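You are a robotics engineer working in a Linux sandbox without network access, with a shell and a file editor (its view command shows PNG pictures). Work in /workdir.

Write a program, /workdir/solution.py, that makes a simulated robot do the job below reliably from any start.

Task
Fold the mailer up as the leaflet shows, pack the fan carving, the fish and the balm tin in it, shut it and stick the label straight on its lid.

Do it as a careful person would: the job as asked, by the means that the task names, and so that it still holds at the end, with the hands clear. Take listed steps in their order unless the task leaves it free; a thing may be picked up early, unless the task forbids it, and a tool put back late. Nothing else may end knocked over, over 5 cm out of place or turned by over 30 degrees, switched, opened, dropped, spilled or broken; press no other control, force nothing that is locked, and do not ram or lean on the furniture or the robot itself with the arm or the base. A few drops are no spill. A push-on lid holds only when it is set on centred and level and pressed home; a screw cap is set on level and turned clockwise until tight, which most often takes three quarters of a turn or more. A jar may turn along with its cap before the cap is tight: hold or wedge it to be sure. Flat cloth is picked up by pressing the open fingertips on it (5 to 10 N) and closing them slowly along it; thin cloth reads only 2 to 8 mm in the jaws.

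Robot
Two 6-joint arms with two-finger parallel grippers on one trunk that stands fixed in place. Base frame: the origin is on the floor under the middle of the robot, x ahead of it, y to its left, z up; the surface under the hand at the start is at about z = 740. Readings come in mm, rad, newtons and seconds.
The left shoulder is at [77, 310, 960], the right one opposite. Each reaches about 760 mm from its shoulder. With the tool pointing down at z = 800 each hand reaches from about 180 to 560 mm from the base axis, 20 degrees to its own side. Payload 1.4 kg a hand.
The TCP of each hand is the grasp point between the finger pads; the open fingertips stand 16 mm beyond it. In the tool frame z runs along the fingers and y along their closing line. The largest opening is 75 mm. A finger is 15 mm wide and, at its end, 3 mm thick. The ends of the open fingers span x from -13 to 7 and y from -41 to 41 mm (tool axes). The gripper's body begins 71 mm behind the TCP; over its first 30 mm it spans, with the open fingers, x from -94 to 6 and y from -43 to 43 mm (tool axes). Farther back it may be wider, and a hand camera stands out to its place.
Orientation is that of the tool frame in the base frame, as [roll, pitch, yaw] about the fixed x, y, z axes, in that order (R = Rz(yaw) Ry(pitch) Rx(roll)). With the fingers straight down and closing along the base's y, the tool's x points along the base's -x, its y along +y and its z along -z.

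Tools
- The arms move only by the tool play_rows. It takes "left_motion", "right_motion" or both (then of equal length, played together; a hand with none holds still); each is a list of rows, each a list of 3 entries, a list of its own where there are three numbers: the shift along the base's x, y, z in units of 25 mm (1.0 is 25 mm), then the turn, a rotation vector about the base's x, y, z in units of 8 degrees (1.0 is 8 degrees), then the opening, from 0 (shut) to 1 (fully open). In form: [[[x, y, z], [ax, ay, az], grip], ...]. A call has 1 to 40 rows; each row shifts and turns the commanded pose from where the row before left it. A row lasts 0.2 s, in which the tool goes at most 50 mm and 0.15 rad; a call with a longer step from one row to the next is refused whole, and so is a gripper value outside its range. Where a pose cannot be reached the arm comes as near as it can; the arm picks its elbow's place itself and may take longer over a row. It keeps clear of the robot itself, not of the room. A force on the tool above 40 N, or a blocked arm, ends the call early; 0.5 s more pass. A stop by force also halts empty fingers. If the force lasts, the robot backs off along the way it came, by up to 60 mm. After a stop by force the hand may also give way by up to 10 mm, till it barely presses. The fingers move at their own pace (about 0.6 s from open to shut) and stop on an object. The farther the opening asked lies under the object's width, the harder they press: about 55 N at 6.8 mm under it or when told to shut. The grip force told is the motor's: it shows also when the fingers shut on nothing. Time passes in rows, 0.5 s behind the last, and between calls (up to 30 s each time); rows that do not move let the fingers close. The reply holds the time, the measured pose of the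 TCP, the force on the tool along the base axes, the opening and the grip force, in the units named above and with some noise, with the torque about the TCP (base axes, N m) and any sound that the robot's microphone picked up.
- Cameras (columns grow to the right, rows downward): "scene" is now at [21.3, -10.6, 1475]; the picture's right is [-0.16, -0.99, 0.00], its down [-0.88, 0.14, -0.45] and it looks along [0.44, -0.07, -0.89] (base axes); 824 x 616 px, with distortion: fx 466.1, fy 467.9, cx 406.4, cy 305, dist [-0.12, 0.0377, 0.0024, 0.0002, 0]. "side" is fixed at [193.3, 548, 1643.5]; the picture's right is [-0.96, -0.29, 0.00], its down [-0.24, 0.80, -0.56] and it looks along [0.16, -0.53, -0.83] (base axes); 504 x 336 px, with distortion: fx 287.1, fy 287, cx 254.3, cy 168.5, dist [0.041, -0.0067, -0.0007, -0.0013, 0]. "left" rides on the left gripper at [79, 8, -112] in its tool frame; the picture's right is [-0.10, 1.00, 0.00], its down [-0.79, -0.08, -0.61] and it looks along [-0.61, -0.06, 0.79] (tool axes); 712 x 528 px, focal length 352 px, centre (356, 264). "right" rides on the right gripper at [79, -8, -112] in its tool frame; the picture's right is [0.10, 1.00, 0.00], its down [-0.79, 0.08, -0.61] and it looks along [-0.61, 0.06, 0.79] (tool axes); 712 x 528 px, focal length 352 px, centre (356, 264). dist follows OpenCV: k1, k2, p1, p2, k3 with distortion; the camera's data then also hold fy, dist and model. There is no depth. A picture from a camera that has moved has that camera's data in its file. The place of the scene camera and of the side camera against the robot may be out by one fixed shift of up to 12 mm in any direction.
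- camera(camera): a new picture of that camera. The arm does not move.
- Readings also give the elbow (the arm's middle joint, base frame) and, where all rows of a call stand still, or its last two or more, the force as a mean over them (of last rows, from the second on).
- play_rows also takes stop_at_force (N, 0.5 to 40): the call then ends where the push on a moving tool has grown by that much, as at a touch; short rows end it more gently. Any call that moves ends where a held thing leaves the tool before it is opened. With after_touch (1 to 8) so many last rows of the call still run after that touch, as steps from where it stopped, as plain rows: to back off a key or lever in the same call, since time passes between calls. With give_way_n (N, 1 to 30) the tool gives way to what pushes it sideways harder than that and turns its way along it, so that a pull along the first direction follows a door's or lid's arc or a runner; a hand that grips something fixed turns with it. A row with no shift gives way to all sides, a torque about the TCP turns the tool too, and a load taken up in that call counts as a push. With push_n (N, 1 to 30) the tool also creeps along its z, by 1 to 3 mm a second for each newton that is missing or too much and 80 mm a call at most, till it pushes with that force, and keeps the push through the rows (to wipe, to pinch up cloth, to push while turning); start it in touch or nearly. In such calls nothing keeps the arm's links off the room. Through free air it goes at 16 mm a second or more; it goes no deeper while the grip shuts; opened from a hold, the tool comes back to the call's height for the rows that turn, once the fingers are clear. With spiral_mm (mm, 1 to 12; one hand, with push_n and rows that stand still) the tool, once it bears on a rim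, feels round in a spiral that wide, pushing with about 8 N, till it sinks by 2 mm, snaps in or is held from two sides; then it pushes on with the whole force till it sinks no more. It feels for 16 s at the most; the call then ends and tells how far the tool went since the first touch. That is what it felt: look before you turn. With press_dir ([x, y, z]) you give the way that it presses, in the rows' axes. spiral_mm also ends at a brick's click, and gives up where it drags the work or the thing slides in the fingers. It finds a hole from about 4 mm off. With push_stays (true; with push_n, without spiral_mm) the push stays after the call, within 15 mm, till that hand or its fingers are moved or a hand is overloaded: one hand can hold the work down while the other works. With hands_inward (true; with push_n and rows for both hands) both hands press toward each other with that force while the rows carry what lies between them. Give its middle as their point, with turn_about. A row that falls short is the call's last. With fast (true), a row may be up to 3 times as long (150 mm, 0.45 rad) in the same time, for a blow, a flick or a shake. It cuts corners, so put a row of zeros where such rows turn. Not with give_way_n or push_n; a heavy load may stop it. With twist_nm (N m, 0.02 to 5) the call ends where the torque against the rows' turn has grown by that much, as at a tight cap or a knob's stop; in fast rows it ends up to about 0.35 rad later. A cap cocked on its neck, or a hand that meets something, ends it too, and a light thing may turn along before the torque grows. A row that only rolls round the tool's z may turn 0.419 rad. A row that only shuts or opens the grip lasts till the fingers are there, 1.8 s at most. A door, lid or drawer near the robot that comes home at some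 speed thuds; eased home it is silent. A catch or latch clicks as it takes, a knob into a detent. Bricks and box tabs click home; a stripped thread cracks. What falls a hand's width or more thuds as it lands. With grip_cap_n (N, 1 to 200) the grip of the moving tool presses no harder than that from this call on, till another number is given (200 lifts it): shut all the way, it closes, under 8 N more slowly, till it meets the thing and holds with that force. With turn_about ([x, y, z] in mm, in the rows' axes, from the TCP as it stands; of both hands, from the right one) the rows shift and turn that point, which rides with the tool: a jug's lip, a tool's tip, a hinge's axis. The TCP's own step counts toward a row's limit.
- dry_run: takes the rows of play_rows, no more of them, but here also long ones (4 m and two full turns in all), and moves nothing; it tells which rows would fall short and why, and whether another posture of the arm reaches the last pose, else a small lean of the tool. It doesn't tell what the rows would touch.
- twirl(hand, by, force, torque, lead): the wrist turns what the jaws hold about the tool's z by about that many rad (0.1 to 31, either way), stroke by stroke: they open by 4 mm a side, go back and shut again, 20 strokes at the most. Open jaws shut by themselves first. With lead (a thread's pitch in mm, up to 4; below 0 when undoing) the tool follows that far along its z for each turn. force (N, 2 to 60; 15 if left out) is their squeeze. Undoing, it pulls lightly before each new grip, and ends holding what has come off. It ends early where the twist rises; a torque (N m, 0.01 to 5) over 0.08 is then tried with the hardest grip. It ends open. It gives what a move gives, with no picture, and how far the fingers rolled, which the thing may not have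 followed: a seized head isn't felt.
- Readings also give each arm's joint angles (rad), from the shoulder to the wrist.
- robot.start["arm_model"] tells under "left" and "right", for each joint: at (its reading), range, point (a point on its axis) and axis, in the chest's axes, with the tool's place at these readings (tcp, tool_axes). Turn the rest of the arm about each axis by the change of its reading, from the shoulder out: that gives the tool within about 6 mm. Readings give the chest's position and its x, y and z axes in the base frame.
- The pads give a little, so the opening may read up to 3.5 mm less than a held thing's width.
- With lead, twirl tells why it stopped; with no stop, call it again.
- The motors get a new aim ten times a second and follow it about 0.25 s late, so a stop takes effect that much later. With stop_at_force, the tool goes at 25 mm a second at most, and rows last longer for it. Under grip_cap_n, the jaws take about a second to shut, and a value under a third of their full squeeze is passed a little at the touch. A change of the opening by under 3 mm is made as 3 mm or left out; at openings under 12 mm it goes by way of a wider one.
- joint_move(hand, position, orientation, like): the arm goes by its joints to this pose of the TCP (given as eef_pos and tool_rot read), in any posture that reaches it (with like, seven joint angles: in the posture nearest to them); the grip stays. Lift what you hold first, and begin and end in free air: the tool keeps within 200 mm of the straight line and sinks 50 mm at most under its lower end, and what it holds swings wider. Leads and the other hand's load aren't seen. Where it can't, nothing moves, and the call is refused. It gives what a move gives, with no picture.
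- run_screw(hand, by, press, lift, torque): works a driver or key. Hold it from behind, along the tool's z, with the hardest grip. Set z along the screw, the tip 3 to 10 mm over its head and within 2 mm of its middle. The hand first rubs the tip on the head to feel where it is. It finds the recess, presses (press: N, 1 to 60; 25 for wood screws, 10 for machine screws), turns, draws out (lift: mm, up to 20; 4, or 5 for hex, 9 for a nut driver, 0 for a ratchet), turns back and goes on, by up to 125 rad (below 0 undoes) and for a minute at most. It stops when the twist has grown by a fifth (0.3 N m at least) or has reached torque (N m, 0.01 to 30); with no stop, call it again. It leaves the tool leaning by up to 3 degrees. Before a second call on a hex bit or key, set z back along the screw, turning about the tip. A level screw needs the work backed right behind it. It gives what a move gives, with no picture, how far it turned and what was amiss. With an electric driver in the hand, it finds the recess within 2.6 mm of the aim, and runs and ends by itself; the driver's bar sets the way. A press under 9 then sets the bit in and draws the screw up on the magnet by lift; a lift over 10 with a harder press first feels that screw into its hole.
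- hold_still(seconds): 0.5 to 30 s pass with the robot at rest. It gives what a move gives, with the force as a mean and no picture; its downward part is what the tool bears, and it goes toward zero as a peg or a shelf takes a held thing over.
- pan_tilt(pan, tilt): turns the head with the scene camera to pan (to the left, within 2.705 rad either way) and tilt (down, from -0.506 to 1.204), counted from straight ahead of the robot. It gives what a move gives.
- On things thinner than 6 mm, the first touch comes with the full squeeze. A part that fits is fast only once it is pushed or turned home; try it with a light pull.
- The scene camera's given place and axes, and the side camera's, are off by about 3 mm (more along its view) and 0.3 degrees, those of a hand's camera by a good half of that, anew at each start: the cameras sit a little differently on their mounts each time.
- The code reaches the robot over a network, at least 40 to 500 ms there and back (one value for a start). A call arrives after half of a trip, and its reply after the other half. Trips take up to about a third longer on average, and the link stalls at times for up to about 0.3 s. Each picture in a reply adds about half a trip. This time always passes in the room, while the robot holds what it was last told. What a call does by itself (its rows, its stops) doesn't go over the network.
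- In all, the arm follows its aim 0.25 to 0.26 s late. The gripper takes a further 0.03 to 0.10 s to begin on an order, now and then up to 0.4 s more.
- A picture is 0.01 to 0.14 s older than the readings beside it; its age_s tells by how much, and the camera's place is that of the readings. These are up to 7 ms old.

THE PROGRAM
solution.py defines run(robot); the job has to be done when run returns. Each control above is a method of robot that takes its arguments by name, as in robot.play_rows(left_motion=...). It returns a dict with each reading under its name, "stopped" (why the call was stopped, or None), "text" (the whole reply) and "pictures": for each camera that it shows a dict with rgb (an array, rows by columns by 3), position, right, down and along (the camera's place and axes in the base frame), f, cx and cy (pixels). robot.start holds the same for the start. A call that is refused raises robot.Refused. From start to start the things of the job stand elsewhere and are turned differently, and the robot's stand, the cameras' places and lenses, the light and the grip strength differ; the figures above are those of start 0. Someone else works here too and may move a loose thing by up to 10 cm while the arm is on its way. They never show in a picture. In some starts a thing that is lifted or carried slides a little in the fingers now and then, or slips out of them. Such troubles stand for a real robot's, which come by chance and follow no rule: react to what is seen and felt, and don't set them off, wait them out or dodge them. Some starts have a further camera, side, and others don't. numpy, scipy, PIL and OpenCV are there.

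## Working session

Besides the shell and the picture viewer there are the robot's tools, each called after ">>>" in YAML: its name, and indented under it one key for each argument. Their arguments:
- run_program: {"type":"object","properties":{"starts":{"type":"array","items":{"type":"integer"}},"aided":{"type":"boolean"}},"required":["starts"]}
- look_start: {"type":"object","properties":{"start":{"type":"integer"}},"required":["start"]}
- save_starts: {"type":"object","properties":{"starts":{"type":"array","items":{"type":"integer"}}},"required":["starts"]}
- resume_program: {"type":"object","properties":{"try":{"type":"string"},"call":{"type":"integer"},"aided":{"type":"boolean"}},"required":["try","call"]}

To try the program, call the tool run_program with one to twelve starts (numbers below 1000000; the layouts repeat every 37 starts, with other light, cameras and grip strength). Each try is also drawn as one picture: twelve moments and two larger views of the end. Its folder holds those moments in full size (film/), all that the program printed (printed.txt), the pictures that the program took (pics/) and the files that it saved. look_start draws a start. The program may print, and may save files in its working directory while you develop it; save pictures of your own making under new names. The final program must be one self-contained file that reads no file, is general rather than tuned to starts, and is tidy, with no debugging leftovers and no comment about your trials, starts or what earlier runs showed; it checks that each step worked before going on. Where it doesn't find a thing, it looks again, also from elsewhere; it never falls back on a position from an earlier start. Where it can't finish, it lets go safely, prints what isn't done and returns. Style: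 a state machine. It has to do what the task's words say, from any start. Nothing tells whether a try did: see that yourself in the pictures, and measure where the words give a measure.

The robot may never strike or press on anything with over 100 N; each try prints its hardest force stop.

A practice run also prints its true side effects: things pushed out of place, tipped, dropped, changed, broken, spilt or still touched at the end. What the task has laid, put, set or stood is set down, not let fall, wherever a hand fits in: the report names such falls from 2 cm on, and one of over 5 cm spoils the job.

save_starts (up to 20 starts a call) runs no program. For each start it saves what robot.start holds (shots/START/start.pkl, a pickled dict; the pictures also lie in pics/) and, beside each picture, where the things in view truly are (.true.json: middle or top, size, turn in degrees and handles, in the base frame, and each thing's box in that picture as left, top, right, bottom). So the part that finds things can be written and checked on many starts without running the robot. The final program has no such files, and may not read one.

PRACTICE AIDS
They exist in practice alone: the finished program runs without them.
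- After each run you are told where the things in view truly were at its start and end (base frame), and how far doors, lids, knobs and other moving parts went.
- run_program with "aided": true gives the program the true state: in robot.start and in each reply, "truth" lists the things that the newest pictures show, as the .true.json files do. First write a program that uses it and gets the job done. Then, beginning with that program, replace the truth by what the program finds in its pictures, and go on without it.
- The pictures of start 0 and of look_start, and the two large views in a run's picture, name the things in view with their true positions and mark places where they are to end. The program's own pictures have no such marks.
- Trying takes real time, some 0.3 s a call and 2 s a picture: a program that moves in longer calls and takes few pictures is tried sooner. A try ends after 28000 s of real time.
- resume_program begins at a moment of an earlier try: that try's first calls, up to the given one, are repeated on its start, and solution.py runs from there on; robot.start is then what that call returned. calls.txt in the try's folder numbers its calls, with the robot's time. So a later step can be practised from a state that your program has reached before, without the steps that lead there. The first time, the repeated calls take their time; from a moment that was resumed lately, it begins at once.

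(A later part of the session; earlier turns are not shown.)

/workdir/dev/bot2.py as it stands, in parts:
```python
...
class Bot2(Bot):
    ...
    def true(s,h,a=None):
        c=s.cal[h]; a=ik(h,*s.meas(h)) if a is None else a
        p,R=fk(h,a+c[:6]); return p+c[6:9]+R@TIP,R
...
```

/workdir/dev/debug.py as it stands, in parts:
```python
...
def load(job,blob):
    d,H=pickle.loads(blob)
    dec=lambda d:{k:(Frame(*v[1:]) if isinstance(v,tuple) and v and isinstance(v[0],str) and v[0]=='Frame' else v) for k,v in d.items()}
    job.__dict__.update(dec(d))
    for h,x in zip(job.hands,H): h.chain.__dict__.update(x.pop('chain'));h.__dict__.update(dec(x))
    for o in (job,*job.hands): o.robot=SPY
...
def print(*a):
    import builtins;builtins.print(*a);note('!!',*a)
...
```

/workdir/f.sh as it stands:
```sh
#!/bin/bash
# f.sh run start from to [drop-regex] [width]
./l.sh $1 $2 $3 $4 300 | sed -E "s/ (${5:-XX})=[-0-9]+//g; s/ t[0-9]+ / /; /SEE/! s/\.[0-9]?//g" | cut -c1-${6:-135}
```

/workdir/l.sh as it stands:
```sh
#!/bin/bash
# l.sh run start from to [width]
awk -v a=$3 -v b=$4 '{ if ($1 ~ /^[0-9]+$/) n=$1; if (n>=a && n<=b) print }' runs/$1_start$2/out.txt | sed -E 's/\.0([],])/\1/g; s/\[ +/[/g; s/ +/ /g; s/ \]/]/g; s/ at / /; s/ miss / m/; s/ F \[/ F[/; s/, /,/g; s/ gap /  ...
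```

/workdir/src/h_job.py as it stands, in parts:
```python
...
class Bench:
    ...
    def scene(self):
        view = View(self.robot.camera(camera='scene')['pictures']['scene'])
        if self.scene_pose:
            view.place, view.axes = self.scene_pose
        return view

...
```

```bash
cd /workdir; ls runs/087_start32 | grep -v "^c[0-9]\|^state" ; tail -5 runs/087_start32/printed.txt | cut -c1-300; tail -3 runs/087_start32/calls.txt | cut -c1-300; python3 - <<'E'
import json,glob
tj=json.load(open(glob.glob('/workdir/shots/32/pics/*scene.true.json')[0]))
tj=tj if isinstance(tj,list) else tj['things']
for t in tj: print(json.dumps(t)[:420])
E
```

```text
calls.txt
film
film.png
log.pkl
out.txt
pics
printed.txt
solution.py
Setback in crease_tuck: the tuck flap does not fold
The mailer is packed, shut and labelled.
957 1092.5 s dry_run
958 1096.6 s play_rows
959 1096.7 s camera
{"name": "mailer", "centre": [345.0, -69.0, 741.0], "size": [196.0, 123.0, 3.0], "yaw": -76.0, "tilt": 0, "foot_top_z": [740.0, 743.0], "box": [359, 270, 486, 365]}
{"name": "fan carving", "centre": [537.0, 268.0, 757.0], "size": [97.0, 54.0, 16.0], "yaw": -89.0, "tilt": 0, "foot_top_z": [749.0, 765.0], "box": [210, 228, 262, 255]}
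{"name": "mailer inside", "top": [349.0, -68.0, 743.0], "size": [152.0, 96.0], "yaw": -76.0}
{"name": "fish", "centre": [457.0, 268.0, 757.0], "size": [92.0, 35.0, 17.0], "yaw": -89.0, "tilt": 0, "foot_top_z": [749.0, 766.0], "box": [208, 268, 259, 288]}
{"name": "balm tin", "centre": [377.0, 267.0, 757.0], "size": [49.0, 49.0, 16.0], "yaw": -89.0, "tilt": 0, "foot_top_z": [749.0, 765.0], "box": [218, 302, 248, 331]}
{"name": "label", "centre": [463.0, -379.0, 815.0], "size": [60.0, 90.0, 0.0], "yaw": -90.0, "tilt": 0, "foot_top_z": [814.0, 816.0], "box": [560, 200, 605, 244]}
{"name": "mailer front wall", "centre": [251.0, -94.0, 741.0], "moves": "turns", "axis": [-0.25, 0.97, 0.0], "pivot": [286.0, -85.0, 741.0], "now": 0.0, "shut_open": [90.0, 0.0], "box": [384, 327, 504, 405]}
{"name": "mailer right outer wall", "centre": [379.0, -200.0, 741.0], "moves": "turns", "axis": [-0.97, -0.25, 0.0], "pivot": [370.0, -165.0, 741.0], "now": 0.0, "shut_open": [90.0, 0.0], "box": [458, 257, 524, 327]}
{"name": "mailer right front ear", "centre": [282.0, -212.0, 741.0], "handles": [[291.0, -232.0, 741.0]], "moves": "turns", "axis": [-0.97, -0.25, 0.0], "pivot": [273.0, -186.0, 741.0], "now": -0.0, "shut_open": [90.0, 0.0], "box": [486, 319, 528, 363]}
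{"name": "mailer back wall", "centre": [440.0, -45.0, 741.0], "moves": "turns", "axis": [0.25, -0.97, 0.0], "pivot": [405.0, -54.0, 741.0], "now": -0.0, "shut_open": [90.0, 0.0], "box": [348, 240, 457, 303]}
{"name": "mailer left outer wall", "centre": [312.0, 61.0, 741.0], "moves": "turns", "axis": [0.97, 0.25, 0.0], "pivot": [321.0, 26.0, 741.0], "now": 0.0, "shut_open": [90.0, 0.0], "box": [319, 304, 382, 382]}
{"name": "yellow duster", "centre": [308.0, 416.0, 758.0], "corners": [[208.0, 397.0, 744.0], [409.0, 350.0, 741.0], [390.0, 455.0, 753.0], [230.0, 466.0, 741.0]], "top_z": 802.0, "own_corners": [[218.0, 454.0, 741.0], [199.0, 409.0, 741.0], [398.0, 415.0, 741.0], [348.0, 485.0, 743.0]], "lies_open": 0.31, "box": [101, 304, 194, 428]}
{"name": "mailer left front ear", "centre": [221.0, 25.0, 741.0], "handles": [[220.0, 47.0, 741.0]], "moves": "turns", "axis": [0.97, 0.25, 0.0], "pivot": [226.0, -2.0, 741.0], "now": -0.0, "shut_open": [90.0, 0.0], "box": [353, 366, 398, 409]}
{"name": "mailer right wall top", "centre": [389.0, -239.0, 741.0], "moves": "turns", "axis": [-0.97, -0.25, 0.0], "pivot": [388.0, -235.0, 741.0], "now": 0.0, "shut_open": [90.0, 0.0], "box": [494, 258, 525, 311]}
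{"name": "mailer right back ear", "centre": [469.0, -164.0, 741.0], "handles": [[471.0, -186.0, 741.0]], "moves": "turns", "axis": [-0.97, -0.25, 0.0], "pivot": [464.0, -137.0, 741.0], "now": 0.0, "shut_open": [90.0, 0.0], "box": [442, 237, 483, 269]}
{"name": "mailer left back ear", "centre": [408.0, 73.0, 741.0], "handles": [[399.0, 94.0, 741.0]], "moves": "turns", "axis": [0.97, 0.25, 0.0], "pivot": [417.0, 47.0, 741.0], "now": 0.0, "shut_open": [90.0, 0.0], "box": [322, 272, 360, 312]}
```

```bash
cd /workdir; ./f.sh 087 32 496 535 'Lfe|Rfe|Lbe|Rbe|Ri|Ro|Rt' 160;  ./f.sh 087 32 585 597 'Lfe|Rfe|Lbe|Rbe|Ri|Ro|Rt' 160; ./f.sh 087 32 763 780 'Lfe|Rfe|Lbe|Rbe|Ri|Ro|Rt' 160; cat an.py
```

```text
498 lock_side l [20 86 26] m[-0 -3 1] F[-2 3 1] p42 g21 | [370,-47,743] -90 2 B=90 Li=129 Lo=90 Lt=37
500 squeeze_side l [22 93 25] m[1 -1 0] F[3 -6 -0] p42 g8 | [370,-47,743] -90 2 Li=124 Lo=90 Lt=55
502 press_side l [21 93 25] m[0 -1 0] F[2 -3 0] p42 g9 sq 5 | [370,-47,743] -90 2 Li=121 Lo=90 Lt=58
504 press_side l [18 96 14] m[-2 1 -3] F[-3 -0 25] p42 g9 sq 4 | [370,-47,743] -90 2 B=90 Li=112 Lo=90 Lt=68
506 press_side l [17 96 11] m[-3 1 -6] F[-2 0 26] p41 g9 sq 4 | [370,-47,743] -90 2 B=90 Li=107 Lo=90 Lt=73
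508 press_side l [16 97 9] m[-4 2 -8] F[-1 -0 25] p41 g9 sq 4 | [370,-47,743] -90 2 B=90 Li=101 Lo=90 Lt=79
 SOUND 510 {'heard': 'click,click'}
510 press_side l [16 98 9] m[-4 3 -8] F[-3 -0 27] p41 g9 sq 4 | [370,-47,743] -90 2 B=90 Li=100 Lo=90 Lt=80
512 press_side l [16 98 9] m[-4 3 -9] F[-0 -2 28] p41 g9 sq 4 | [370,-47,743] -90 2 B=89 Li=100 Lo=90 Lt=80
514 press_side l [16 98 8] m[-4 3 -9] F[-4 -0 34] p41 g9 sq 4 | [370,-47,743] -90 2 B=89 Li=100 Lo=90 Lt=81
516 press_side l [16 98 8] m[-4 3 -9] F[-3 -1 33] p41 g9 sq 4 | [370,-47,743] -90 2 Li=99 Lo=90 Lt=81
518 press_side l [24 93 18] m[3 -1 0] F[-2 0 2] p43 g9 sq 5 | [370,-47,743] -90 2 Li=99 Lo=90 Lt=82
520 press_side l [21 95 26] m[0 0 -0] F[0 -0 -4] p42 g28 sq 0 | [370,-47,743] -90 2 Li=98 Lo=90 Lt=81
522 lock_side l [20 94 25] m[-0 0 -1] F[-0 1 -0] p42 g25 | [370,-47,743] -90 2 Li=98 Lo=90 Lt=81
524 lock_side l [-50 190 123] m[0 0 -1] F[2 -3 0] p18 g25 | [370,-47,743] -90 2 B=89 F=90 Lt=81
525 LOC 377 -54 0 moved [1 1] err [-0 -0 -0] [50] 
527 lock_left_side r [34 92 35] m[2 -2 3] F[0 2 -0] p60 g15 | [365,-50,742] -88 0 B=89 F=90 Lt=81
529 lock_left_side r [-11 198 148] m[3 -1 -2] F[-3 -0 -0] p13 g15 | [364,-50,741] -88 0 Li=98 Lo=90 Lt=81
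== saved 529 -> lock_right_side t579
530 LOC 372 -56 2 moved [-5 -2] err [-0 -0 0] [50] 
532 hold_side* l [-25 95 113] m[-0 0 -1] F[-3 4 -0] p18 g34 | [364,-50,741] -88 0 F=90 Li=98 Lo=90 Lt=81
534 hold_side l [-27 96 40] m[-2 1 -1] F[0 0 2] p18 g34 | [364,-50,741] -88 0 B=89 F=90 Li=98 Lo=90 Lt=81
586 lock_side r [20 93 25] m[-0 -1 -1] F[-1 -2 -1] p41 g25 | [374,27,741] -89 0 Li=100 Lo=90 Lt=81
588 lock_side r [-48 188 126] m[1 -1 1] F[3 2 -0] p18 g25 | [374,27,741] -89 0 B=89 F=90 Li=100 Lo=90 Lt=81
589 LOC 379 20 2 moved [2 3] err [-1 -0 0] [49] 
591 lock_right_side* r [299 450 179] m[-0 0 -0] F[-4 1 -1] p-0 g25 | [374,27,741] -89 0 B=89 F=90 Li=100 Lo=90 Lt=81 L=-1
593 leave_side l [-25 94 42] m[-0 -0 0] F[1 -1 -3] p18 g26 | [374,27,741] -89 0 B=89 F=90 Li=100 Lo=90 Lt=80 L=-1
595 leave_side l [-51 187 125] m[-1 -2 0] F[3 -1 0] p18 g26 | [374,27,741] -89 0 F=90 Li=100 Lo=90 Lt=80 L=-1
== saved 595 -> pack t663
596 LOC 379 20 2 moved [-0 -0] err [-1 -1 0] [51] 
763 lay l [-8 251 98] m[-0 1 -0] F[0 -0 -2] p6 g55 | [345,-46,741] -90 0 F=90 Li=101 Lo=90 Lt=78 L=-2
== saved 763 -> check_packing t823
765 check_packing* l [298 451 180] m[-1 1 0] F[-1 -1 -0] p-0 g55 | [345,-46,741] -90 0
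766 LOC 352 -52 0 moved [-1 0] err [-0 0 0] [50] 
766 SEE fan carving 0.64 368 -86 74 err [0.8 -1.3 1.2] 
766 SEE fish 0.58 362 -40 94 err [0.2 1.1 0.2] 
766 SEE balm tin 0.67 355 -1 0 err [0.6 0.1 0.2] 
768 hold_side* l [-26 96 113] m[-1 1 -1] F[0 0 2] p18 g33 | [345,-46,741] -90 0 B=89 F=90 Li=101 Lo=90 Lt=78 L=-2
770 hold_side l [-27 96 41] m[-2 1 -0] F[-1 0 0] p18 g33 | [345,-46,741] -90 0 B=89 F=90 Li=101 Lo=90 Lt=78 L=-2
772 hold_side l [-26 94 40] m[-1 -0 -1] F[3 -2 2] p18 g8 | [346,-42,742] -90 0 B=89 F=90 Li=103 Lo=90 Lt=77 L=-1
774 slide_box* l [-26 94 41] m[-1 -0 -1] F[3 -3 -2] p18 g8 | [345,-7,742] -91 0 B=89 F=90 Li=103 Lo=90 Lt=77 L=-1
776 leave_side l [-26 94 40] m[-1 -0 -1] F[0 -0 0] p18 g25 | [345,-7,741] -91 0 B=89 F=90 Li=103 Lo=90 Lt=76 L=-1
778 leave_side l [-51 191 124] m[-1 1 -1] F[3 -1 1] p18 g25 | [345,-7,741] -91 0 F=90 Li=103 Lo=90 Lt=76 L=-1
779 LOC 352 -15 -0 moved [-0 1] err [-0 -0 0] [50] 
 THING fan carving [14 -35] yaw 73 tilt 0 [743,759] 
 THING fish [11 10] yaw 93 tilt 0 [743,760] 
 THING balm tin [2 49] yaw 0 tilt 0 [743,759] 
== saved 779 -> crease_tuck t847
#!/usr/bin/env python3
import pickle,sys
run,st,a,b,tol=sys.argv[1:6];names=sys.argv[6:]
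L=pickle.load(open(f'runs/{run}_start{st}/log.pkl','rb'))
for x in names:
    last=None;print(st,x,end=': ')
    for n,k,r in L:
        if int(a)<=n<=int(b) and k!='loc':
            for t in r.get('truth') or []:
                if t['name']=='mailer '+x and (last is None or abs(last-t['now'])>float(tol)): print('%d:%.0f'%(n,t['now']),end=' ');last=t['now']
    print()
```

```bash
cd /workdir; ./ps.py '08[3-6]_*' | sed -E 's/ yaw.*\)/ /' | cut -c1-190; cat ps.py
```

```text
083/0 L t67 F27 t76 C F29 t80 F28 t81 F31 t84 F34 t86 F32 t88 ->t88
083/0 R t68 F26 t70 F27 t72 F28 t74 F29 t80 F30 t81 F34 t82 F34 t83 ->t83
083/12 L t69 F26 t80 F26 t80 F27 t80 F31 t81 F30 t86 F31 t90 F36 t90 F35 t90 ->t89
083/12 R t80 F27 t80 F29 t87 F29 t92 F30 t92 F34 t92 F33 t92 ->t91
083/17 L t80 F27 t80 F27 t80 F27 t81 F31 t84 F32 t87 F35 t88 F36 t90 ->t89
083/17 R t81 F32 t83 F31 t89 F33 t91 F34 t91 ->t91
083/19 L t79 C F27 t80 F31 t82 F30 t83 F32 t86 F32 t88 ->t88
083/19 R t74 C F27 t81 F29 t83 F31 t87 F34 t91 F33 t91 ->t90
083/20 L t71 F28 t80 F28 t80 F29 t80 F32 t82 F32 t85 ->t85
083/20 R t85 F30 t88 F21 t90 ->t89
083/21 L t83 F29 t86 ->t86
083/21 R t78 C F28 t80 F28 t81 F30 t88 F34 t90 F35 t90 ->t90
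083/22 L t71 F25 t76 F25 t78 C F29 t80 F29 t84 F31 t86 F31 t86 F33 t90 F32 t90 ->t89
083/22 R t69 F28 t74 F29 t76 C F29 t81 F32 t85 F36 t87 F34 t89 ->t89
083/23 L t80 F30 t80 F30 t82 F30 t88 F32 t90 F34 t91 F34 t91 ->t90
083/23 R t73 F27 t78 C F28 t80 F29 t81 F30 t84 F32 t87 F32 t90 ->t89
083/26 L t78 C F28 t80 F29 t80 F31 t81 F32 t87 F31 t89 ->t88
083/26 R t87 F30 t90 ->t90
083/3 L t70 F27 t74 F28 t78 C F30 t80 F31 t80 F34 t83 F33 t88 ->t88
083/3 R t81 F30 t81 F31 t82 F32 t84 F29 t88 F34 t90 F34 t90 ->t89
083/31 L t68 F27 t70 F27 t73 F28 t74 F31 t78 C F34 t80 F33 t81 ->t81
083/31 R t82 F27 t82 F30 t87 F30 t91 F33 t91 F33 t91 ->t90
083/8 L t80 F26 t80 F28 t81 F30 t85 F28 t86 F31 t87 F35 t88 F33 t90 ->t90
083/8 R t80 F31 t81 F32 t86 F32 t89 ->t89
084/1 L t67 F26 t72 F26 t77 C F26 t80 F26 t80 F28 t80 F31 t82 F33 t83 F32 t85 ->t84
084/1 R t80 F28 t80 F30 t83 F30 t90 F32 t91 F34 t91 ->t90
084/17 L t69 F26 t73 F26 t76 C F26 t80 F29 t80 F29 t81 F34 t82 F31 t87 ->t87
084/17 R t69 F27 t72 F26 t80 F27 t80 F30 t80 F31 t82 F34 t84 F31 t85 ->t85
084/18 L t70 F27 t74 F26 t78 C F28 t80 F32 t80 F33 t84 F32 t86 ->t86
084/18 R t80 F28 t80 F32 t81 F30 t85 F35 t86 F33 t88 ->t88
084/19 L t76 F27 t80 F26 t80 F28 t80 F28 t82 F30 t84 F34 t85 F34 t87 ->t86
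084/19 R t80 F29 t80 F29 t80 F32 t83 F34 t92 F33 t92 ->t91
084/22 L t77 F24 t78 C F26 t80 F28 t81 F29 t85 F29 t87 F33 t89 F33 t90 ->t89
084/22 R t66 F29 t74 F30 t77 C F32 t86 F34 t92 F34 t92 ->t91
084/27 L t63 F25 t65 F24 t67 F25 t68 F24 t70 F23 t72 F24 t74 C F21 t80 ->t79
084/27 R t67 F29 t73 F31 t78 C F32 t81 F33 t81 F33 t82 ->t82
084/29 L t70 F28 t78 C F28 t80 F31 t80 F36 t81 F34 t82 ->t82
084/29 R t81 F23 t83
084/36 L t65 F29 t67 F29 t73 C F30 t80 F32 t81 F30 t82 F32 t86 F37 t87 F35 t88 ->t88
084/36 R t81 F30 t82 F33 t85 F30 t88 ->t88

084/5 L t80 F30 t80 F31 t82 F32 t84 F33 t85 F33 t86 ->t86
084/5 R t80 F32 t85 F30 t89 ->t89
084/58 L t80 F27 t80 F30 t80 F32 t85 F35 t88 F34 t89 ->t89
084/58 R t81 F28 t81 F27 t84 F29 t84 F32 t85 F34 t90 F33 t90 ->t89
084/63 L t71 F27 t77 C F28 t80 F29 t81 F32 t87 F34 t89 F34 t90 ->t89
084/63 R t81 F32 t84 F30 t88 ->t88
085/0 L t74 F27 t79 C F28 t80 F30 t80 F30 t82 ->t81
085/0 R t78 C F32 t81 F30 t82 ->t82
085/10 L t62 F33 t63 F20 t63 ->t53
085/11 L t72 F27 t79 C F30 t80 F30 t82 ->t82
085/11 R t60 F32 t60 ->t50
085/13 L t72 F26 t78 C F27 t80 F29 t81 F28 t81 ->t81
085/13 R t82 F28 t83 ->t82
085/14 L t74 F27 t78 C F26 t80 F30 t84 F30 t86 ->t86
085/14 R t73 F26 t79 F28 t80 F30 t80 F29 t81 F32 t82 F33 t86 F32 t90 ->t89
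085/2 L t76 C F28 t80 F27 t80 F31 t81 F30 t84 ->t83
085/2 R t78 C F29 t80 F28 t80 ->t80
085/22 L t77 F25 t78 C F27 t80 F29 t80 F28 t80 ->t80
085/22 R t70 F26 t72 C F29 t80 F29 t80 ->t80
085/4 L t70 F25 t74 F26 t80 F27 t80 F28 t82 F28 t82 F31 t83 F33 t84 F33 t85 ->t85
085/4 R t79 F28 t80 F28 t80 F28 t81 F31 t81 F33 t83 F31 t84 ->t84
085/5 L t68 F30 t69 F31 t70 C F30 t81 F29 t82 ->t82
085/5 R t75 C F30 t80 F29 t81 ->t81
085/6 L t80 F28 t80 F31 t81 F28 t83 ->t83
085/6 R t71 F26 t77 C F28 t80 F28 t80 F30 t83 F29 t85 ->t84
085/7 L t80 F30 t81 F29 t81 ->t81
085/7 R t69 F27 t75 F26 t79 C F26 t80 F29 t83 F32 t85 F32 t86 ->t86
085/9 L t76 C F31 t81 F30 t83 ->t83
085/9 R t74 F28 t78 C F29 t80 F29 t81 ->t81
086/10 L t74 F29 t79 C F31 t80 F29 t86 F32 t88 F31 t89 ->t88
086/10 R t77 C F28 t80 F31 t82 F33 t85 F32 t88 ->t88

086/14 L t68 F34 t70 F31 t70 F36 t71 F34 t71 F31 t79 C F31 t82 F34 t84 F32 t87 ->t87
086/45 L t69 F26 t73 F25 t76 F26 t79 C F26 t80 F32 t81 F33 t84 F32 t86 ->t86
086/45 R t69 F28 t75 C F29 t81 F31 t84 F32 t86 F36 t91 F36 t91 ->t90
086/49 L t68 F27 t70 F27 t74 F29 t78 C F32 t80 F29 t80 F34 t81 F34 t82 ->t82
086/49 R t75 F27 t78 C F30 t81 F31 t82 F34 t90 F33 t90 ->t89
086/52 L t76 C F29 t80 F31 t82 F30 t89 F31 t90 F33 t90 F34 t90 ->t89
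086/52 R t74 C F27 t80 F32 t82 F32 t84 ->t84
086/53 L t41 F25 t42 F26 t42 F28 t43 F30 t43 F33 t44 F33 t44 F32 t44 F34 t45 F34 t45 F35 t45 F34 t45 F35 t46 F35 t46 F35 t46 F32 t50 F37 t51 F38 t53 F38 t54 ->t47
086/53 L yaw-6 q[83 67] t34
086/53 L yaw-6 q[83 67] t34
086/53 L yaw-6 q[83 67] t34 ->t39
086/53 L yaw-6 q[95 27] t38
086/53 L yaw-6 q[95 27] t38
086/53 L yaw-6 q[95 27] t38 ->t?
086/53 L yaw-8 q[95 27] t28
086/53 L yaw-8 q[95 27] t28
086/53 L yaw-8 q[95 27] t28 ->t26
086/57 L t72 F26 t80 F27 t80 F27 t80 F29 t80 F32 t80 F34 t81 F34 t83 F33 t84 F33 t86 F32 t87 F36 t90 F37 t90 F37 t90 F36 t90 F36 t90 F36 t90 F37 t90 F36 t90 ->t89
086/57 R t80 F31 t81 F31 t81 F32 t83 F34 t87 F34 t88 ->t88
086/60 L t81 F30 t81 F31 t85 F32 t88 F31 t90 ->t89
086/60 R t80 F28 t81 F31 t84 F31 t91 F36 t91 F36 t91 ->t90
086/61 L t78 C F28 t80 F28 t80 F31 t83 F33 t86 F32 t87 ->t87
086/61 R t77 C F27 t80 F32 t81 F30 t89 F34 t91 F34 t91 ->t90
086/67 L t71 F31 t71 F34 t72 F34 t72 F32 t72 F33 t72 F33 t72 F33 t72 F32 t72 F32 t72 F32 t72 F34 t73 F34 t73 F34 t73 F33 t73 F32 t73 F33 t73 F33 t73 F32 t74 ->t61
086/67 L yaw-3 q[92 26] t39
086/67 L yaw-3 q[92 26] t39
086/67 L yaw-3 q[92 26] t39 ->t?
086/67 L yaw-4 q[93 24] t18
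086/67 L yaw-4 q[93 24] t18
086/67 L yaw-4 q[93 24] t18 ->t18
086/67 L yaw-4 q[93 25] t17
086/67 L yaw-4 q[93 25] t17
086/67 L yaw-4 q[93 25] t17 ->t17
086/67 L yaw1 q[94 26] t18
086/67 L yaw1 q[94 26] t18
086/67 L yaw1 q[94 26] t18 ->t18
086/67 L yaw1 q[93 26] t18
086/67 L yaw1 q[93 26] t18
086/67 L yaw1 q[93 26] t18 ->t18
086/67 L yaw-2 q[95 24] t18
086/67 L yaw-2 q[95 24] t18
086/67 L yaw-2 q[95 24] t18 ->t18
086/67 L yaw1 q[94 27] t18
086/67 L yaw1 q[94 27] t18
086/67 L yaw1 q[94 27] t18 ->t18
086/67 L yaw-1 q[95 25] t17
086/67 L yaw-1 q[95 25] t17
086/67 L yaw-1 q[95 25] t17 ->t17
086/67 L yaw1 q[91 26] t17
086/67 L yaw1 q[92 26] t17
086/67 L yaw1 q[92 26] t17 ->t17
086/70 L t64 F27 t68 F28 t69 F30 t69 F34 t70 F33 t70 F34 t70 F34 t70 F33 t70 C F31 t80 ->t79
086/70 R t91 F34 t91 F21 t91 ->t91
#!/usr/bin/env python3
import glob,re,sys
for d in sorted(sum((glob.glob(f'runs/{a}') for a in sys.argv[1:]),[])):
    try: L=open(d+'/out.txt').read().split('\n')
    except: continue
    s='';on=False
    for l in L:
        m=re.match(r'(\d+) (squeeze_side|press_side|lock_side)\*? ([lr])',l)
        if m:
            S=m[3].upper();g=lambda p:(re.search(p,l) or [0,'?'])[1]
            at=[float(x) for x in g(r'at \[(.*?)\]').split()];F=[float(x) for x in g(r'F \[(.*?)\]').split()]
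            if m[2]=='squeeze_side': s+='\n%s %s yaw%s q[%.0f %.0f] t%s'%(d[5:].replace('_start','/'),S,int(float(g(r'\] (-[\d.]+) \d+'))+90),at[1],at[2],g(S+r't=(\d+)'));on=True;n=0
            elif m[2]=='press_side':
                n+=1
                if n==1: s+=' sq%.0f'%float(g(r'sq (\S+)'))
                elif F[2]>19 or n==2: s+=' (%.0f,%.0f,F%.0f,s%.0f)t%s'%(at[1],at[2],F[2],float(g(r'sq (\S+)')),g(S+r't=(\d+)')) if n==2 else ' F%.0f t%s'%(F[2],g(S+r't=(\d+)'))
            elif on: s+=' ->t%s'%g(S+r't=(\d+)');on=False
        elif 'SOUND' in l and 'click' in l and on: s+=' C'
    print(s.strip('\n'))
```

```bash
cd /workdir; ./f.sh 087 34 617 775 'Lfe|Rfe|Lbe|Rbe|Ri|Ro|Rt|Li|Lo|Lt|B|F|L' 125 | grep -v "touch_down"; 
```

```text
617 leave_side l [-50 190 125] m[-0 0 0] F[3 -1 0] p18 g25 | [376,22,741] -90 0
== saved 617 -> pack t680
618 LOC 383 22 1 moved [3 -4] err [-0 -1 0] [47] 
620 hold_side* l [-26 95 114] m[-1 0 -0] F[-4 3 -0] p18 g33 | [376,22,741] -90 0
622 hold_side l [-27 96 40] m[-2 1 -1] F[-0 -0 1] p18 g33 | [376,22,741] -90 0
624 hold_side l [-24 95 40] m[0 0 -1] F[-2 2 0] p18 g9 | [377,23,742] -90 0
626 slide_box* l [-26 95 41] m[-1 -0 -0] F[-3 3 0] p18 g9 | [341,-48,742] -91 0
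628 leave_side l [-26 94 41] m[-1 -0 -0] F[0 0 1] p18 g26 | [341,-48,741] -91 0
630 leave_side l [-50 188 124] m[-0 -1 -0] F[2 -1 -0] p18 g26 | [341,-48,741] -91 0
631 LOC 348 -47 -1 moved [-1 2] err [-0 -1 -0] [50] 
633 pack* l [299 449 180] m[-0 -0 0] F[-4 -2 -1] p0 g26 | [341,-48,741] -91 0
634 SEE fan carving 0.67 594 270 1 err [-0.9 0.3 0.] 
635 SEE fish 0.65 513 272 2 err [-1.3 3.7 1.5] 
636 SEE balm tin 0.78 435 266 0 err [0.6 -0. -1.] 
638 hover* l [-10 23 79] m[-0 -1 -0] F[2 -0 1] p9 g73 | [341,-48,741] -91 0
639 SEE fan carving 0.48 589 280 1 err [-4.9 9.8 0.] 
641 straddle l [0 -7 43] m[0 1 2] F[-9 -0 0] p8 g73 | [341,-48,741] -91 0
642 SEE fan carving 0.39 589 283 4 err [-5.3 12.4 2.5] 
 NEAR 644 left tray 3 step 2/3 finger
 NEAR 646 left tray -1 step 1/2 finger
 NEAR 648 left tray -3 step 0/1 finger
 NEAR 650 left tray -4 step 0/1 finger
 NEAR 652 left tray -4 step 0/1 finger
 NEAR 654 left tray -4 step 0/6 finger
654 pick l [4 -8 10] m[4 -0 1] F[-9 -1 3] p8 g53 | [341,-48,741] -91 0
 NEAR 656 left tray 6 step 0/5 finger
656 pick l [-0 -9 53] m[-0 -0 -1] F[1 0 -3] p8 g53 | [341,-48,741] -91 0
657 LOC 348 -47 -1 moved [-0 -0] err [-0 -1 -0] [49] 
659 lay l [-6 -28 99] m[-0 -1 1] F[-2 4 -0] p32 g53 | [341,-48,741] -91 0
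661 lay l [4 -25 97] m[-0 0 -0] F[-3 4 0] p32 g53 | [341,-48,741] -91 0
663 lay l [4 -25 26] m[-0 1 -1] F[-2 4 1] p32 g53 | [341,-48,741] -91 0
665 lay l [3 -24 22] m[-1 1 -1] F[-0 0 2] p32 g53 | [341,-48,741] -91 0
667 lay l [3 -24 19] m[-1 2 -2] F[-0 1 1] p31 g53 | [341,-48,741] -91 0
669 lay l [3 -24 17] m[-1 1 -1] F[-0 0 1] p32 g53 | [341,-48,741] -91 0
671 lay l [4 -24 16] m[-0 1 -0] F[-1 -1 2] p32 g53 | [341,-48,741] -91 0
673 lay l [4 -32 14] m[-0 -0 0] F[-2 4 1] p32 g53 | [341,-48,741] -91 0
675 lay l [4 -33 11] m[-1 1 -0] F[-2 5 1] p32 g52 | [341,-48,741] -91 0
677 lay l [3 -31 9] m[-1 2 -0] F[0 0 2] p32 g52 | [341,-48,741] -91 0
679 lay l [3 -32 8] m[-1 2 1] F[-2 5 6] p32 g52 | [341,-48,741] -91 0
681 lay l [4 -33 9] m[-0 1 2] F[0 0 -1] p32 g59 | [341,-48,741] -91 0
683 lay l [-6 247 102] m[1 -2 3] F[2 -1 0] p32 g59 | [341,-48,741] -91 0
685 hover* l [-10 24 80] m[-0 -0 0] F[-6 -1 -0] p1 g59 | [341,-48,741] -91 0
686 SEE fish 0.45 580 271 12 err [-4.7 10.9 0.5] 
688 hover* l [-9 23 80] m[0 -1 0] F[-1 0 0] p7 g59 | [341,-48,741] -91 0
689 SEE fish 0.48 581 269 10 err [-3.7 8.4 -0.5] 
691 straddle l [0 -16 43] m[0 0 2] F[-4 0 0] p7 g59 | [341,-48,741] -91 0
692 SEE fish 0.34 583 270 12 err [-2.2 8.9 0.5] 
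 NEAR 694 left tray 8 step 2/3 finger
 NEAR 696 left tray -0 step 2/3 finger
 NEAR 698 left tray -2 step 0/1 finger
 NEAR 700 left tray -3 step 0/1 finger
 NEAR 702 left tray -4 step 0/1 finger
 NEAR 704 left tray -4 step 0/1 finger
 NEAR 706 left tray -4 step 0/1 finger
 NEAR 708 left tray -4 step 0/1 finger
 NEAR 710 left tray -4 step 0/6 finger
710 pick l [-0 -16 8] m[-0 0 2] F[-1 -0 -0] p6 g33 | [341,-48,741] -91 0
 NEAR 712 left tray 3 step 0/5 finger
712 pick l [-0 -16 48] m[-0 0 -2] F[1 0 -3] p6 g33 | [341,-48,741] -91 0
713 LOC 349 -48 -0 moved [1 -0] err [0 -1 0] [48] 
715 lay l [-6 21 96] m[-0 -2 -1] F[-2 4 -0] p31 g33 | [341,-48,741] -91 0
717 lay l [14 24 97] m[0 0 -1] F[-3 3 0] p31 g33 | [341,-48,741] -91 0
719 lay l [12 24 26] m[-1 0 -1] F[-1 2 2] p31 g33 | [341,-48,741] -91 0
721 lay l [13 24 23] m[-0 0 -1] F[-0 -0 2] p31 g33 | [341,-48,741] -91 0
723 lay l [13 24 20] m[-0 0 -1] F[-2 4 1] p31 g33 | [341,-48,741] -91 0
725 lay l [13 24 18] m[-0 0 -0] F[-3 3 2] p31 g33 | [341,-48,741] -91 0
727 lay l [14 24 17] m[0 -0 1] F[0 -0 2] p31 g33 | [341,-48,741] -91 0
729 lay l [13 24 16] m[-0 0 0] F[-0 -1 1] p31 g40 | [341,-48,741] -91 0
731 lay l [-10 251 99] m[-2 1 0] F[3 -1 0] p31 g40 | [341,-48,741] -91 0
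733 hover* l [-8 24 80] m[1 -0 0] F[-5 -0 -0] p6 g73 | [341,-48,741] -91 0
734 SEE balm tin 0.31 430 270 0 err [-3.9 3.6 -1.] 
736 straddle l [-0 -1 38] m[-0 0 -2] F[-3 0 0] p6 g73 | [341,-48,741] -91 0
737 SEE balm tin 0.18 430 268 0 err [-3.9 1.6 -1.] 
 NEAR 739 left tray 4 step 2/3 finger
 NEAR 741 left tray -3 step 2/3 finger
 NEAR 743 left tray -4 step 0/1 finger
 NEAR 745 left tray -4 step 0/1 finger
 NEAR 747 left tray -4 step 0/6 finger
747 pick l [0 -1 12] m[0 1 1] F[1 0 0] p6 g48 | [341,-48,741] -91 0
 NEAR 749 left tray 8 step 0/5 finger
749 pick l [0 -2 54] m[0 0 0] F[0 0 -3] p6 g48 | [341,-48,741] -91 0
750 LOC 349 -47 -0 moved [-0 0] err [0 -1 -0] [49] 
752 lay l [-5 59 97] m[0 -0 -0] F[-3 3 -0] p6 g48 | [341,-48,741] -91 0
754 lay l [1 60 97] m[0 0 -1] F[-3 2 -0] p6 g48 | [341,-48,741] -91 0
756 lay l [0 60 28] m[-0 0 0] F[0 0 2] p6 g48 | [341,-48,741] -91 0
758 lay l [0 60 23] m[-0 0 -1] F[-1 0 3] p6 g48 | [341,-48,741] -91 0
760 lay l [0 60 21] m[-1 1 -0] F[-2 1 4] p6 g48 | [341,-48,741] -91 0
762 lay l [0 60 19] m[-0 1 0] F[-1 0 5] p6 g48 | [341,-48,741] -91 0
764 lay l [0 61 16] m[-0 1 -0] F[-3 2 4] p6 g48 | [341,-48,741] -91 0
766 lay l [1 56 15] m[0 2 1] F[-2 4 6] p6 g48 | [341,-48,741] -91 0
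768 lay l [1 56 15] m[0 5 3] F[0 1 8] p6 g48 | [341,-48,741] -91 0
770 lay l [2 57 15] m[1 5 4] F[-0 0 0] p6 g55 | [341,-48,741] -91 0
772 lay l [-9 249 100] m[-1 -0 0] F[3 -1 -0] p6 g55 | [341,-48,741] -91 0
== saved 772 -> check_packing t828
774 check_packing* l [300 450 180] m[0 0 0] F[-1 -0 -1] p-0 g55 | [341,-48,741] -91 0
775 LOC 349 -48 -0 moved [0 -0] err [0 -2 -0] [50] 
775 SEE fan carving 0.41 355 -77 73 err [-0.4 -2.2 1.1] 
775 SEE fish 0.28 350 -26 88 err [-0.4 1.8 0.6] 
775 SEE balm tin 0.29 355 12 -0 err [3.1 3.6 3.6] 
```

```bash
cd /workdir; cat th.py; ./th.py 087 34 640 776 "fan carving" fish "balm tin" | cut -c1-1500; a=$(grep "saved.*-> pack" runs/087_start35/out.txt | head -1 | awk '{print $3}'); ./f.sh 087 35 $a $((a+140)) 'Lfe|Rfe|Lbe|Rbe|Ri|Ro|Rt|Li|Lo|Lt|B|F|L' 125 | grep -v "touch_down\|NEAR" | sed -n 10,45p;  ./th.py 087 35 $a $((a+140)) "fan carving" | cut -c1-1500
```

```text
#!/usr/bin/env python3
import pickle,sys
run,st,a,b=sys.argv[1:5];names=sys.argv[5:]
L=pickle.load(open(f'runs/{run}_start{st}/log.pkl','rb'));last={}
for n,k,r in L:
    if int(a)<=n<=int(b) and k!='loc':
        for t in r.get('truth') or []:
            if any(t['name'].startswith(x) for x in names):
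                v=(tuple(int(x) for x in t['centre']),int(t.get('yaw',0)),t.get('tilt'))
                if last.get(t['name'])!=v: print(n,t['name'][:4],*v,end=' ; ');last[t['name']]=v
print()
641 fan  (588, 267, 757) -89 0 ; 641 fish (508, 266, 757) -89 0 ; 641 balm (428, 264, 757) -89 0 ; 654 fan  (591, 266, 759) -85 5 ; 656 fan  (585, 265, 800) -85 6 ; 657 fan  (584, 265, 800) -85 6 ; 659 fan  (332, -74, 845) -19 6 ; 661 fan  (343, -73, 843) -19 5 ; 663 fan  (344, -71, 772) -19 6 ; 665 fan  (344, -71, 768) -19 5 ; 667 fan  (343, -71, 764) -19 5 ; 669 fan  (344, -71, 763) -19 5 ; 671 fan  (344, -71, 761) -19 5 ; 673 fan  (345, -77, 759) -19 5 ; 675 fan  (345, -78, 757) -18 7 ; 677 fan  (344, -77, 755) -18 7 ; 679 fan  (344, -78, 755) -18 7 ; 681 fan  (345, -78, 751) -18 0 ; 685 fish (580, 258, 757) -79 0 ; 710 fish (578, 258, 757) -80 0 ; 712 fish (578, 258, 796) -80 0 ; 713 fish (577, 258, 796) -80 1 ; 715 fish (322, -24, 842) -2 1 ; 717 fish (343, -21, 843) -1 1 ; 719 fish (341, -22, 772) -2 1 ; 721 fish (342, -22, 769) -2 1 ; 723 fish (342, -21, 766) -2 1 ; 725 fish (342, -22, 765) -2 1 ; 727 fish (343, -22, 763) -2 1 ; 729 fish (343, -22, 751) -2 0 ; 749 balm (427, 264, 799) -89 0 ; 750 balm (426, 264, 799) -89 0 ; 752 balm (334, 9, 840) -90 0 ; 754 balm (342, 10, 840) -90 0 ; 756 balm (342, 10, 771) -90 0 ; 758 balm (342, 10, 766) -90 0 ; 760 fish (343, -23, 751) -2 0 ; 760 balm (342, 10, 765) -91 3 ; 762 balm (342, 11, 763) -92 8 ; 764 balm (343, 12, 760) -93 16 ; 766 fish (344, -27, 751) -3 0 ; 766 balm (344, 8, 758) -94 19 ; 768 balm (344, 7, 758) -94 19 ; 770 fish (344, -28, 751) -3 0 ; 
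571 LOC 352 -48 -0 moved [2 4] err [-1 -0 -0] [50] 
573 pack* l [298 451 178] m[-1 1 -1] F[-3 -2 -1] p0 g26 | [345,-45,741] -90 0
574 SEE fan carving 0.63 554 265 6 err [-2.5 2.1 5.5] 
575 SEE fish 0.65 476 265 -1 err [-0.5 1.5 -1.] 
576 SEE balm tin 0.73 397 262 0 err [0.5 0.3 0.] 
578 hover* l [-12 24 79] m[-2 -0 -0] F[-7 -2 0] p10 g73 | [345,-45,741] -90 0 Lw=-1
579 SEE fan carving 0.56 550 272 4 err [-6.2 9.3 3.5] 
581 straddle l [-0 -10 40] m[-0 -2 -0] F[-6 -1 1] p9 g73 | [345,-45,741] -90 0 Lw=-1
582 SEE fan carving 0.54 550 275 4 err [-6.9 11.7 4.] 
592 pick l [1 -9 15] m[1 -1 2] F[5 1 3] p9 g53 | [345,-45,741] -90 0 Lw=-1
594 pick l [-0 -9 54] m[-0 -1 -0] F[6 1 -2] p9 g53 | [345,-45,741] -90 0 Lw=-1
595 LOC 352 -48 -0 moved [-0 0] err [-1 -0 -0] [48] 
597 lay l [-6 -29 99] m[-0 -3 0] F[-1 4 -0] p32 g53 | [345,-45,741] -90 0
599 lay l [3 -27 98] m[-1 -0 -0] F[-4 4 0] p32 g53 | [345,-45,741] -90 0
601 lay l [3 -26 27] m[-1 0 -1] F[-3 3 1] p32 g53 | [345,-45,741] -90 0
603 lay l [3 -25 23] m[-1 0 -0] F[-0 -0 2] p32 g53 | [345,-45,741] -90 0
605 lay l [3 -25 19] m[-2 1 -1] F[-1 2 1] p31 g53 | [345,-45,741] -90 0
607 lay l [3 -26 18] m[-1 0 -0] F[-0 0 2] p32 g53 | [345,-45,741] -90 0
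609 lay l [3 -26 14] m[-1 -0 -1] F[-1 2 1] p31 g53 | [345,-45,741] -90 0
611 lay l [3 -32 13] m[-1 -0 -0] F[-2 5 2] p32 g53 | [345,-45,741] -90 0
613 lay l [5 -34 12] m[0 0 1] F[-3 5 3] p32 g53 | [345,-45,741] -90 0
615 lay l [6 -33 11] m[1 1 2] F[-2 4 10] p32 g53 | [345,-45,741] -90 0
617 lay l [5 -33 9] m[0 1 0] F[-0 0 3] p33 g60 | [345,-45,741] -90 0
619 lay l [-8 250 99] m[-0 0 -0] F[3 -1 1] p32 g60 | [345,-45,741] -90 0 Lw=-1
621 hover* l [-9 24 80] m[0 -0 0] F[-5 -2 1] p-0 g60 | [345,-45,741] -90 0 Lw=-1
622 SEE fish 0.64 470 273 0 err [-6.4 9.1 0.5] 
624 straddle l [-0 -18 39] m[-0 -0 -1] F[0 0 1] p0 g60 | [345,-45,741] -90 0 Lw=-1
625 SEE fish 0.56 472 270 0 err [-4.3 6.6 0.] 
641 pick l [-0 -18 10] m[-0 -1 1] F[0 -0 0] p0 g33 | [345,-45,741] -90 0 Lw=-1
643 pick l [-1 -18 51] m[-1 -1 -1] F[0 -0 -3] p-0 g33 | [345,-45,741] -90 0 Lw=-1
644 LOC 352 -49 -0 moved [0 -0] err [-1 -0 -0] [48] 
646 lay l [-7 22 96] m[-1 -2 -1] F[-1 4 -1] p31 g33 | [345,-45,741] -90 0 Lw=-1
648 lay l [14 23 98] m[0 -0 -0] F[-3 4 0] p31 g33 | [345,-45,741] -90 0 Lw=-1
650 lay l [13 23 26] m[-1 -0 -1] F[-3 3 2] p31 g33 | [345,-45,741] -90 0
652 lay l [12 23 23] m[-1 -0 -0] F[-0 1 1] p31 g33 | [345,-45,741] -90 0
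654 lay l [13 23 20] m[-1 -0 -0] F[-0 0 1] p31 g33 | [345,-45,741] -90 0
557 fan  (550, 265, 757) -90 0 ; 592 fan  (549, 260, 757) -81 1 ; 594 fan  (547, 260, 796) -81 2 ; 597 fan  (339, -73, 837) -17 2 ; 599 fan  (350, -71, 837) -17 2 ; 601 fan  (350, -70, 765) -17 2 ; 603 fan  (350, -69, 762) -17 2 ; 605 fan  (350, -69, 758) -17 2 ; 607 fan  (350, -70, 756) -17 2 ; 609 fan  (350, -70, 753) -17 2 ; 611 fan  (352, -75, 752) -17 2 ; 613 fan  (354, -77, 751) -17 1 ; 617 fan  (354, -77, 751) -17 0 ; 
```

```bash
cd /workdir; ./pin.py '08[4-6]_*' | cut -c1-150; grep -c . /dev/null; diff old/src_086/h_job.py src/h_job.py | grep -n -i "heading\|pin_front"
```

```text
084/1 y -50 tilt1 F88 Rfe91 mu-1 -1/13/88 -2/14/92 -2/17/92 -1/12/92 0/26/91 | roll B90 tilt1 OK84
084/17 y -50 tilt1 F90 Rfe91 mu-1 -0/12/87 -1/8/90 -2/14/92 -2/12/92 -1/9/92 1/23/91 | roll B91 tilt2 OK87
084/18 y -50 tilt2 F89 Rfe92 mu3 1/17/88 -0/13/92 -0/16/92 -0/13/92 1/21/92 4/24/90 | roll B89 tilt2 OK86
084/19 y  54 tilt1 F89 Rfe93 mu1 1/14/88 -0/14/92 0/17/92 1/16/92 1/20/92 4/26/90 | roll B90 tilt2 OK86
084/22 y  48 tilt1 F89 Rfe92 mu0 -0/16/88 -2/14/92 -2/17/92 -1/15/92 -0/21/92 1/27/90 | roll B90 tilt2 OK89
084/27 y  51 tilt2 F89 Rfe91 mu-1 -1/8/88 -2/8/91 -2/12/92 -2/11/92 -2/18/92 1/26/90 | roll B90 tilt2 OK79
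084/29 y-145 tilt1 F89 Rfe90 mu2 4/14/85 4/10/89 3/13/92 3/15/92 3/11/92 7/20/91 | roll B90 tilt2 OK82
084/36 y -47 tilt1 F89 Rfe93 mu3 4/9/89 3/13/92 3/16/92 4/14/92 5/15/92 6/22/91 | roll B91 tilt1 OK88
084/40 y-145 tilt1 F89 Rfe91 mu-3 1/10/85 -0/7/88 -1/10/91 -1/10/92 2/21/91 | roll B90 tilt1 SETBACK SETBACK SETBACK SETBACK
 SETBACK
084/5 y   4 tilt2 F89 Rfe90 mu1 1/11/87 0/13/91 -1/15/92 -0/14/92 1/23/92 4/28/90 | roll B90 tilt3 OK85
084/58 y   1 tilt1 F88 Rfe91 mu-0 1/13/88 -0/12/92 -1/16/92 -0/14/92 0/14/92 2/24/91 | roll B91 tilt2 OK88
084/63 y -97 tilt1 F88 Rfe91 mu0 3/12/87 2/14/90 1/15/92 2/11/92 4/24/91 | roll B91 tilt1 OK89
085/0 y-105 tilt1 F90 Rfe90 mu2 1/10/88 0/10/91 0/16/92 0/15/92 1/23/92 5/27/89 | roll B88 tilt2 OK81
085/10 y   6 tilt1 F90 Rfe93 mu1 -1/12/88 -0/15/88 2/15/87
085/10 y   7 tilt1 F92 Rfe95 mu2 3/12/81 2/12/84 2/18/86 2/19/85 4/16/84 6/22/82 | roll B82 tilt2 OK35
 SETBACK SETBACK
085/11 y   3 tilt1 F89 Rfe91 mu-0 -0/14/88 -2/13/92 -2/16/92 -2/18/92 1/24/90 | roll B90 tilt2 OK82
085/13 y -46 tilt1 F89 Rfe92 mu1 2/10/88 1/12/91 1/13/92 1/12/92 2/11/92 5/19/90 | roll B90 tilt2 OK81
085/14 y   1 tilt2 F90 Rfe91 mu-0 -2/11/88 -4/12/91 -4/12/92 -4/11/92 -3/19/92 -0/22/90 | roll B90 tilt2 OK86
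085/2 y  -2 tilt1 F90 Rfe88 mu3 1/11/88 0/17/90 1/13/89 3/17/88 | roll B88 tilt0 OK83
085/22 y  50 tilt2 F89 Rfe92 mu2 2/18/88 0/13/92 0/18/92 1/15/92 1/14/92 2/22/91 5/26/90 | roll B89 tilt3 OK80
085/4 y   0 tilt1 F89 Rfe91 mu-2 1/12/87 -1/12/91 -2/14/92 -1/14/92 -1/18/92 2/20/90 | roll B90 tilt2 OK85
085/5 y   3 tilt1 F88 Rfe90 mu-0 1/14/88 -0/13/92 0/15/92 1/12/92 2/23/92 | roll B92 tilt2 OK82
085/6 y   2 tilt1 F89 Rfe93 mu2 2/13/88 1/16/92 1/16/92 2/13/92 2/19/92 5/26/90 | roll B89 tilt2 OK83
085/7 y   0 tilt1 F89 Rfe91 mu1 2/13/88 0/13/91 0/17/92 0/15/92 1/20/92 4/26/90 | roll B90 tilt2 OK81
085/9 y   2 tilt1 F88 Rfe91 mu2 1/14/88 -0/16/91 -0/16/92 0/14/92 2/24/92 5/23/88 | roll B88 tilt2 OK83
086/10 y   5 tilt1 F89 Rfe92 mu0 2/14/88 0/14/92 0/13/92 1/15/92 1/13/92 3/22/91 | roll B90 tilt2 OK88
086/11 y   3 tilt0 F90 Rfe88 mu4 1/16/88 2/20/88 4/19/86
086/11 y   3 tilt2 F91 Rfe88 mu5 5/19/81 4/18/84 4/16/87 4/14/88 3/22/90 6/26/88 10/27/85
086/11 y   3 tilt1 F91 Rfe89 mu6 8/23/72 8/20/76 8/20/79 7/18/80 7/18/82 8/23/81 10/27/79
086/11 y   1 tilt0 F89 Rfe89 mu6 10/21/66 10/21/70 10/20/72 10/19/74 10/19/76 10/14/78 10/19/79
086/11 y   1 tilt0 F90 Rfe88 mu6 10/22/66 10/21/69 10/20/72 10/20/74 10/18/76 10/19/78 11/23/78 | roll B77 tilt2 SETBACK SETBACK SETBACK SETBACK
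 SETBACK
086/14 y  -1 tilt2 F91 Rfe90 mu0 -1/14/88 -2/12/90 -3/12/92 -3/11/92 -3/14/92 -1/22/91 2/22/88 | roll B88 tilt3 OK87
086/45 y   2 tilt1 F89 Rfe91 mu3 1/16/88 -0/15/91 -0/16/92 0/13/92 1/23/92 4/29/90 | roll B89 tilt2 OK86
086/49 y -40 tilt1 F89 Rfe94 mu4 5/7/88 4/8/91 4/15/91 5/9/92 5/9/92 6/12/92 8/22/91 | roll B91 tilt1 OK82
086/52 y -47 tilt1 F89 Rfe91 mu0 1/12/88 -0/12/91 -0/15/92 0/13/92 1/20/92 4/23/90 | roll B89 tilt2 OK89
086/53 y   3 tilt1 F90 Rfe96 mu5 2/15/88 2/19/88 4/16/87 6/16/86 SETBACK
086/53 y   6 tilt2 F89 Rfe96 mu6 2/16/88 2/15/88 4/12/86 6/13/85 7/13/84
086/53 y   5 tilt2 F89 Rfe95 mu7 7/17/76 7/17/80 7/15/83 7/15/83 7/14/82 9/16/82 11/16/80
086/53 y   3 tilt1 F88 Rfe93 mu6 10/22/68 10/21/72 10/19/75 10/18/77 10/17/79 10/16/80 10/17/79
086/53 y   2 tilt1 F88 Rfe90 mu6 10/22/66 10/19/70 10/18/73 10/18/74 11/16/76 11/17/78 10/18/79
086/53 y   2 tilt1 F88 Rfe89 mu6 11/24/65 11/21/69 11/20/72 11/19/74 10/18/76 10/19/78 11/23/78 | roll B78 tilt2 | roll B80 tilt1 SETBACK
086/53 y  20 tilt6 F84 Rfe77 mu3 2/17/80 3/16/78 4/16/76 5/15/75 6/14/74 6/14/72 SETBACK
086/53 y  13 tilt3 F88 Rfe72 mu3 1/17/88 1/19
086/57 y-149 tilt1 F88 Rfe92 mu1 2/13/87 0/14/90 -0/10/92 0/12/92 3/24/91 | roll B91 tilt2 OK89
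086/60 y  -1 tilt1 F89 Rfe91 mu2 1/14/88 -0/12/91 -1/15/92 0/12/92 1/19/92 4/24/89 | roll B89 tilt2 OK89
086/61 y   1 tilt1 F90 Rfe90 mu-1 0/12/87 -1/13/91 -1/14/92 -0/13/92 -0/21/92 4/23/90 | roll B89 tilt2 OK87
086/67 y   6 tilt0 F90 Rfe94 mu3 1/16/89 2/18/88 4/17/87
086/67 y   6 tilt1 F91 Rfe95 mu3 6/13/81 4/14/85 4/18/86 5/17/85 6/16/84 8/23/83 | roll B83 tilt2 | roll B83 tilt1 SETBACK
086/67 y  16 tilt3 F88 Rfe93 mu4 -0/19/76 1/15/75 2/15/73 4/14/72 | roll B72 tilt1 | roll B72 tilt0 | roll B71 tilt0 SETBACK
086/67 y   8 tilt1 F88 Rfe94 mu4 -1/16/86 0/14/84 3/17/83
086/67 y   9 tilt2 F90 Rfe94 mu5 3/15/78 2/16/81 2/21/82 4/16/81 5/19/80 7/20/79 | roll B79 tilt2 | roll B78 tilt1 | roll B78 tilt1 SETBACK
086/67 y   9 tilt1 F89 Rfe94 mu4 -2/17/84 0/19/82 3/16/81
086/67 y   9 tilt1 F91 Rfe95 mu5 4/13/76 2/16/79 2/19/80 4/18/79 5/19/78 7/23/77 | roll B76 tilt1 | roll B76 tilt1 | roll B76 tilt0 SETBACK
086/70 y -89 tilt1 F89 Rfe95 mu7 4/14/90 4/13/90 6/14/89 7/13/88 SETBACK
086/70 y -90 tilt2 F90 Rfe95 mu6 3/16/89 3/17/90 5/13/88 7/12/88 8/13/87 | roll B87 tilt2 OK79
0
54:<         for heading, slack in (0, 4.5), (2.5, 4.5), (-2.5, 4.5), (1, 7), (-1.5, 10), (-4.5, 20), (4.5, 20):
55:<             if pin_front_ear(right, heading, slack):
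60:>             if pin_front_ear(right, -skew / 3 - further * np.sign(skew)):
```

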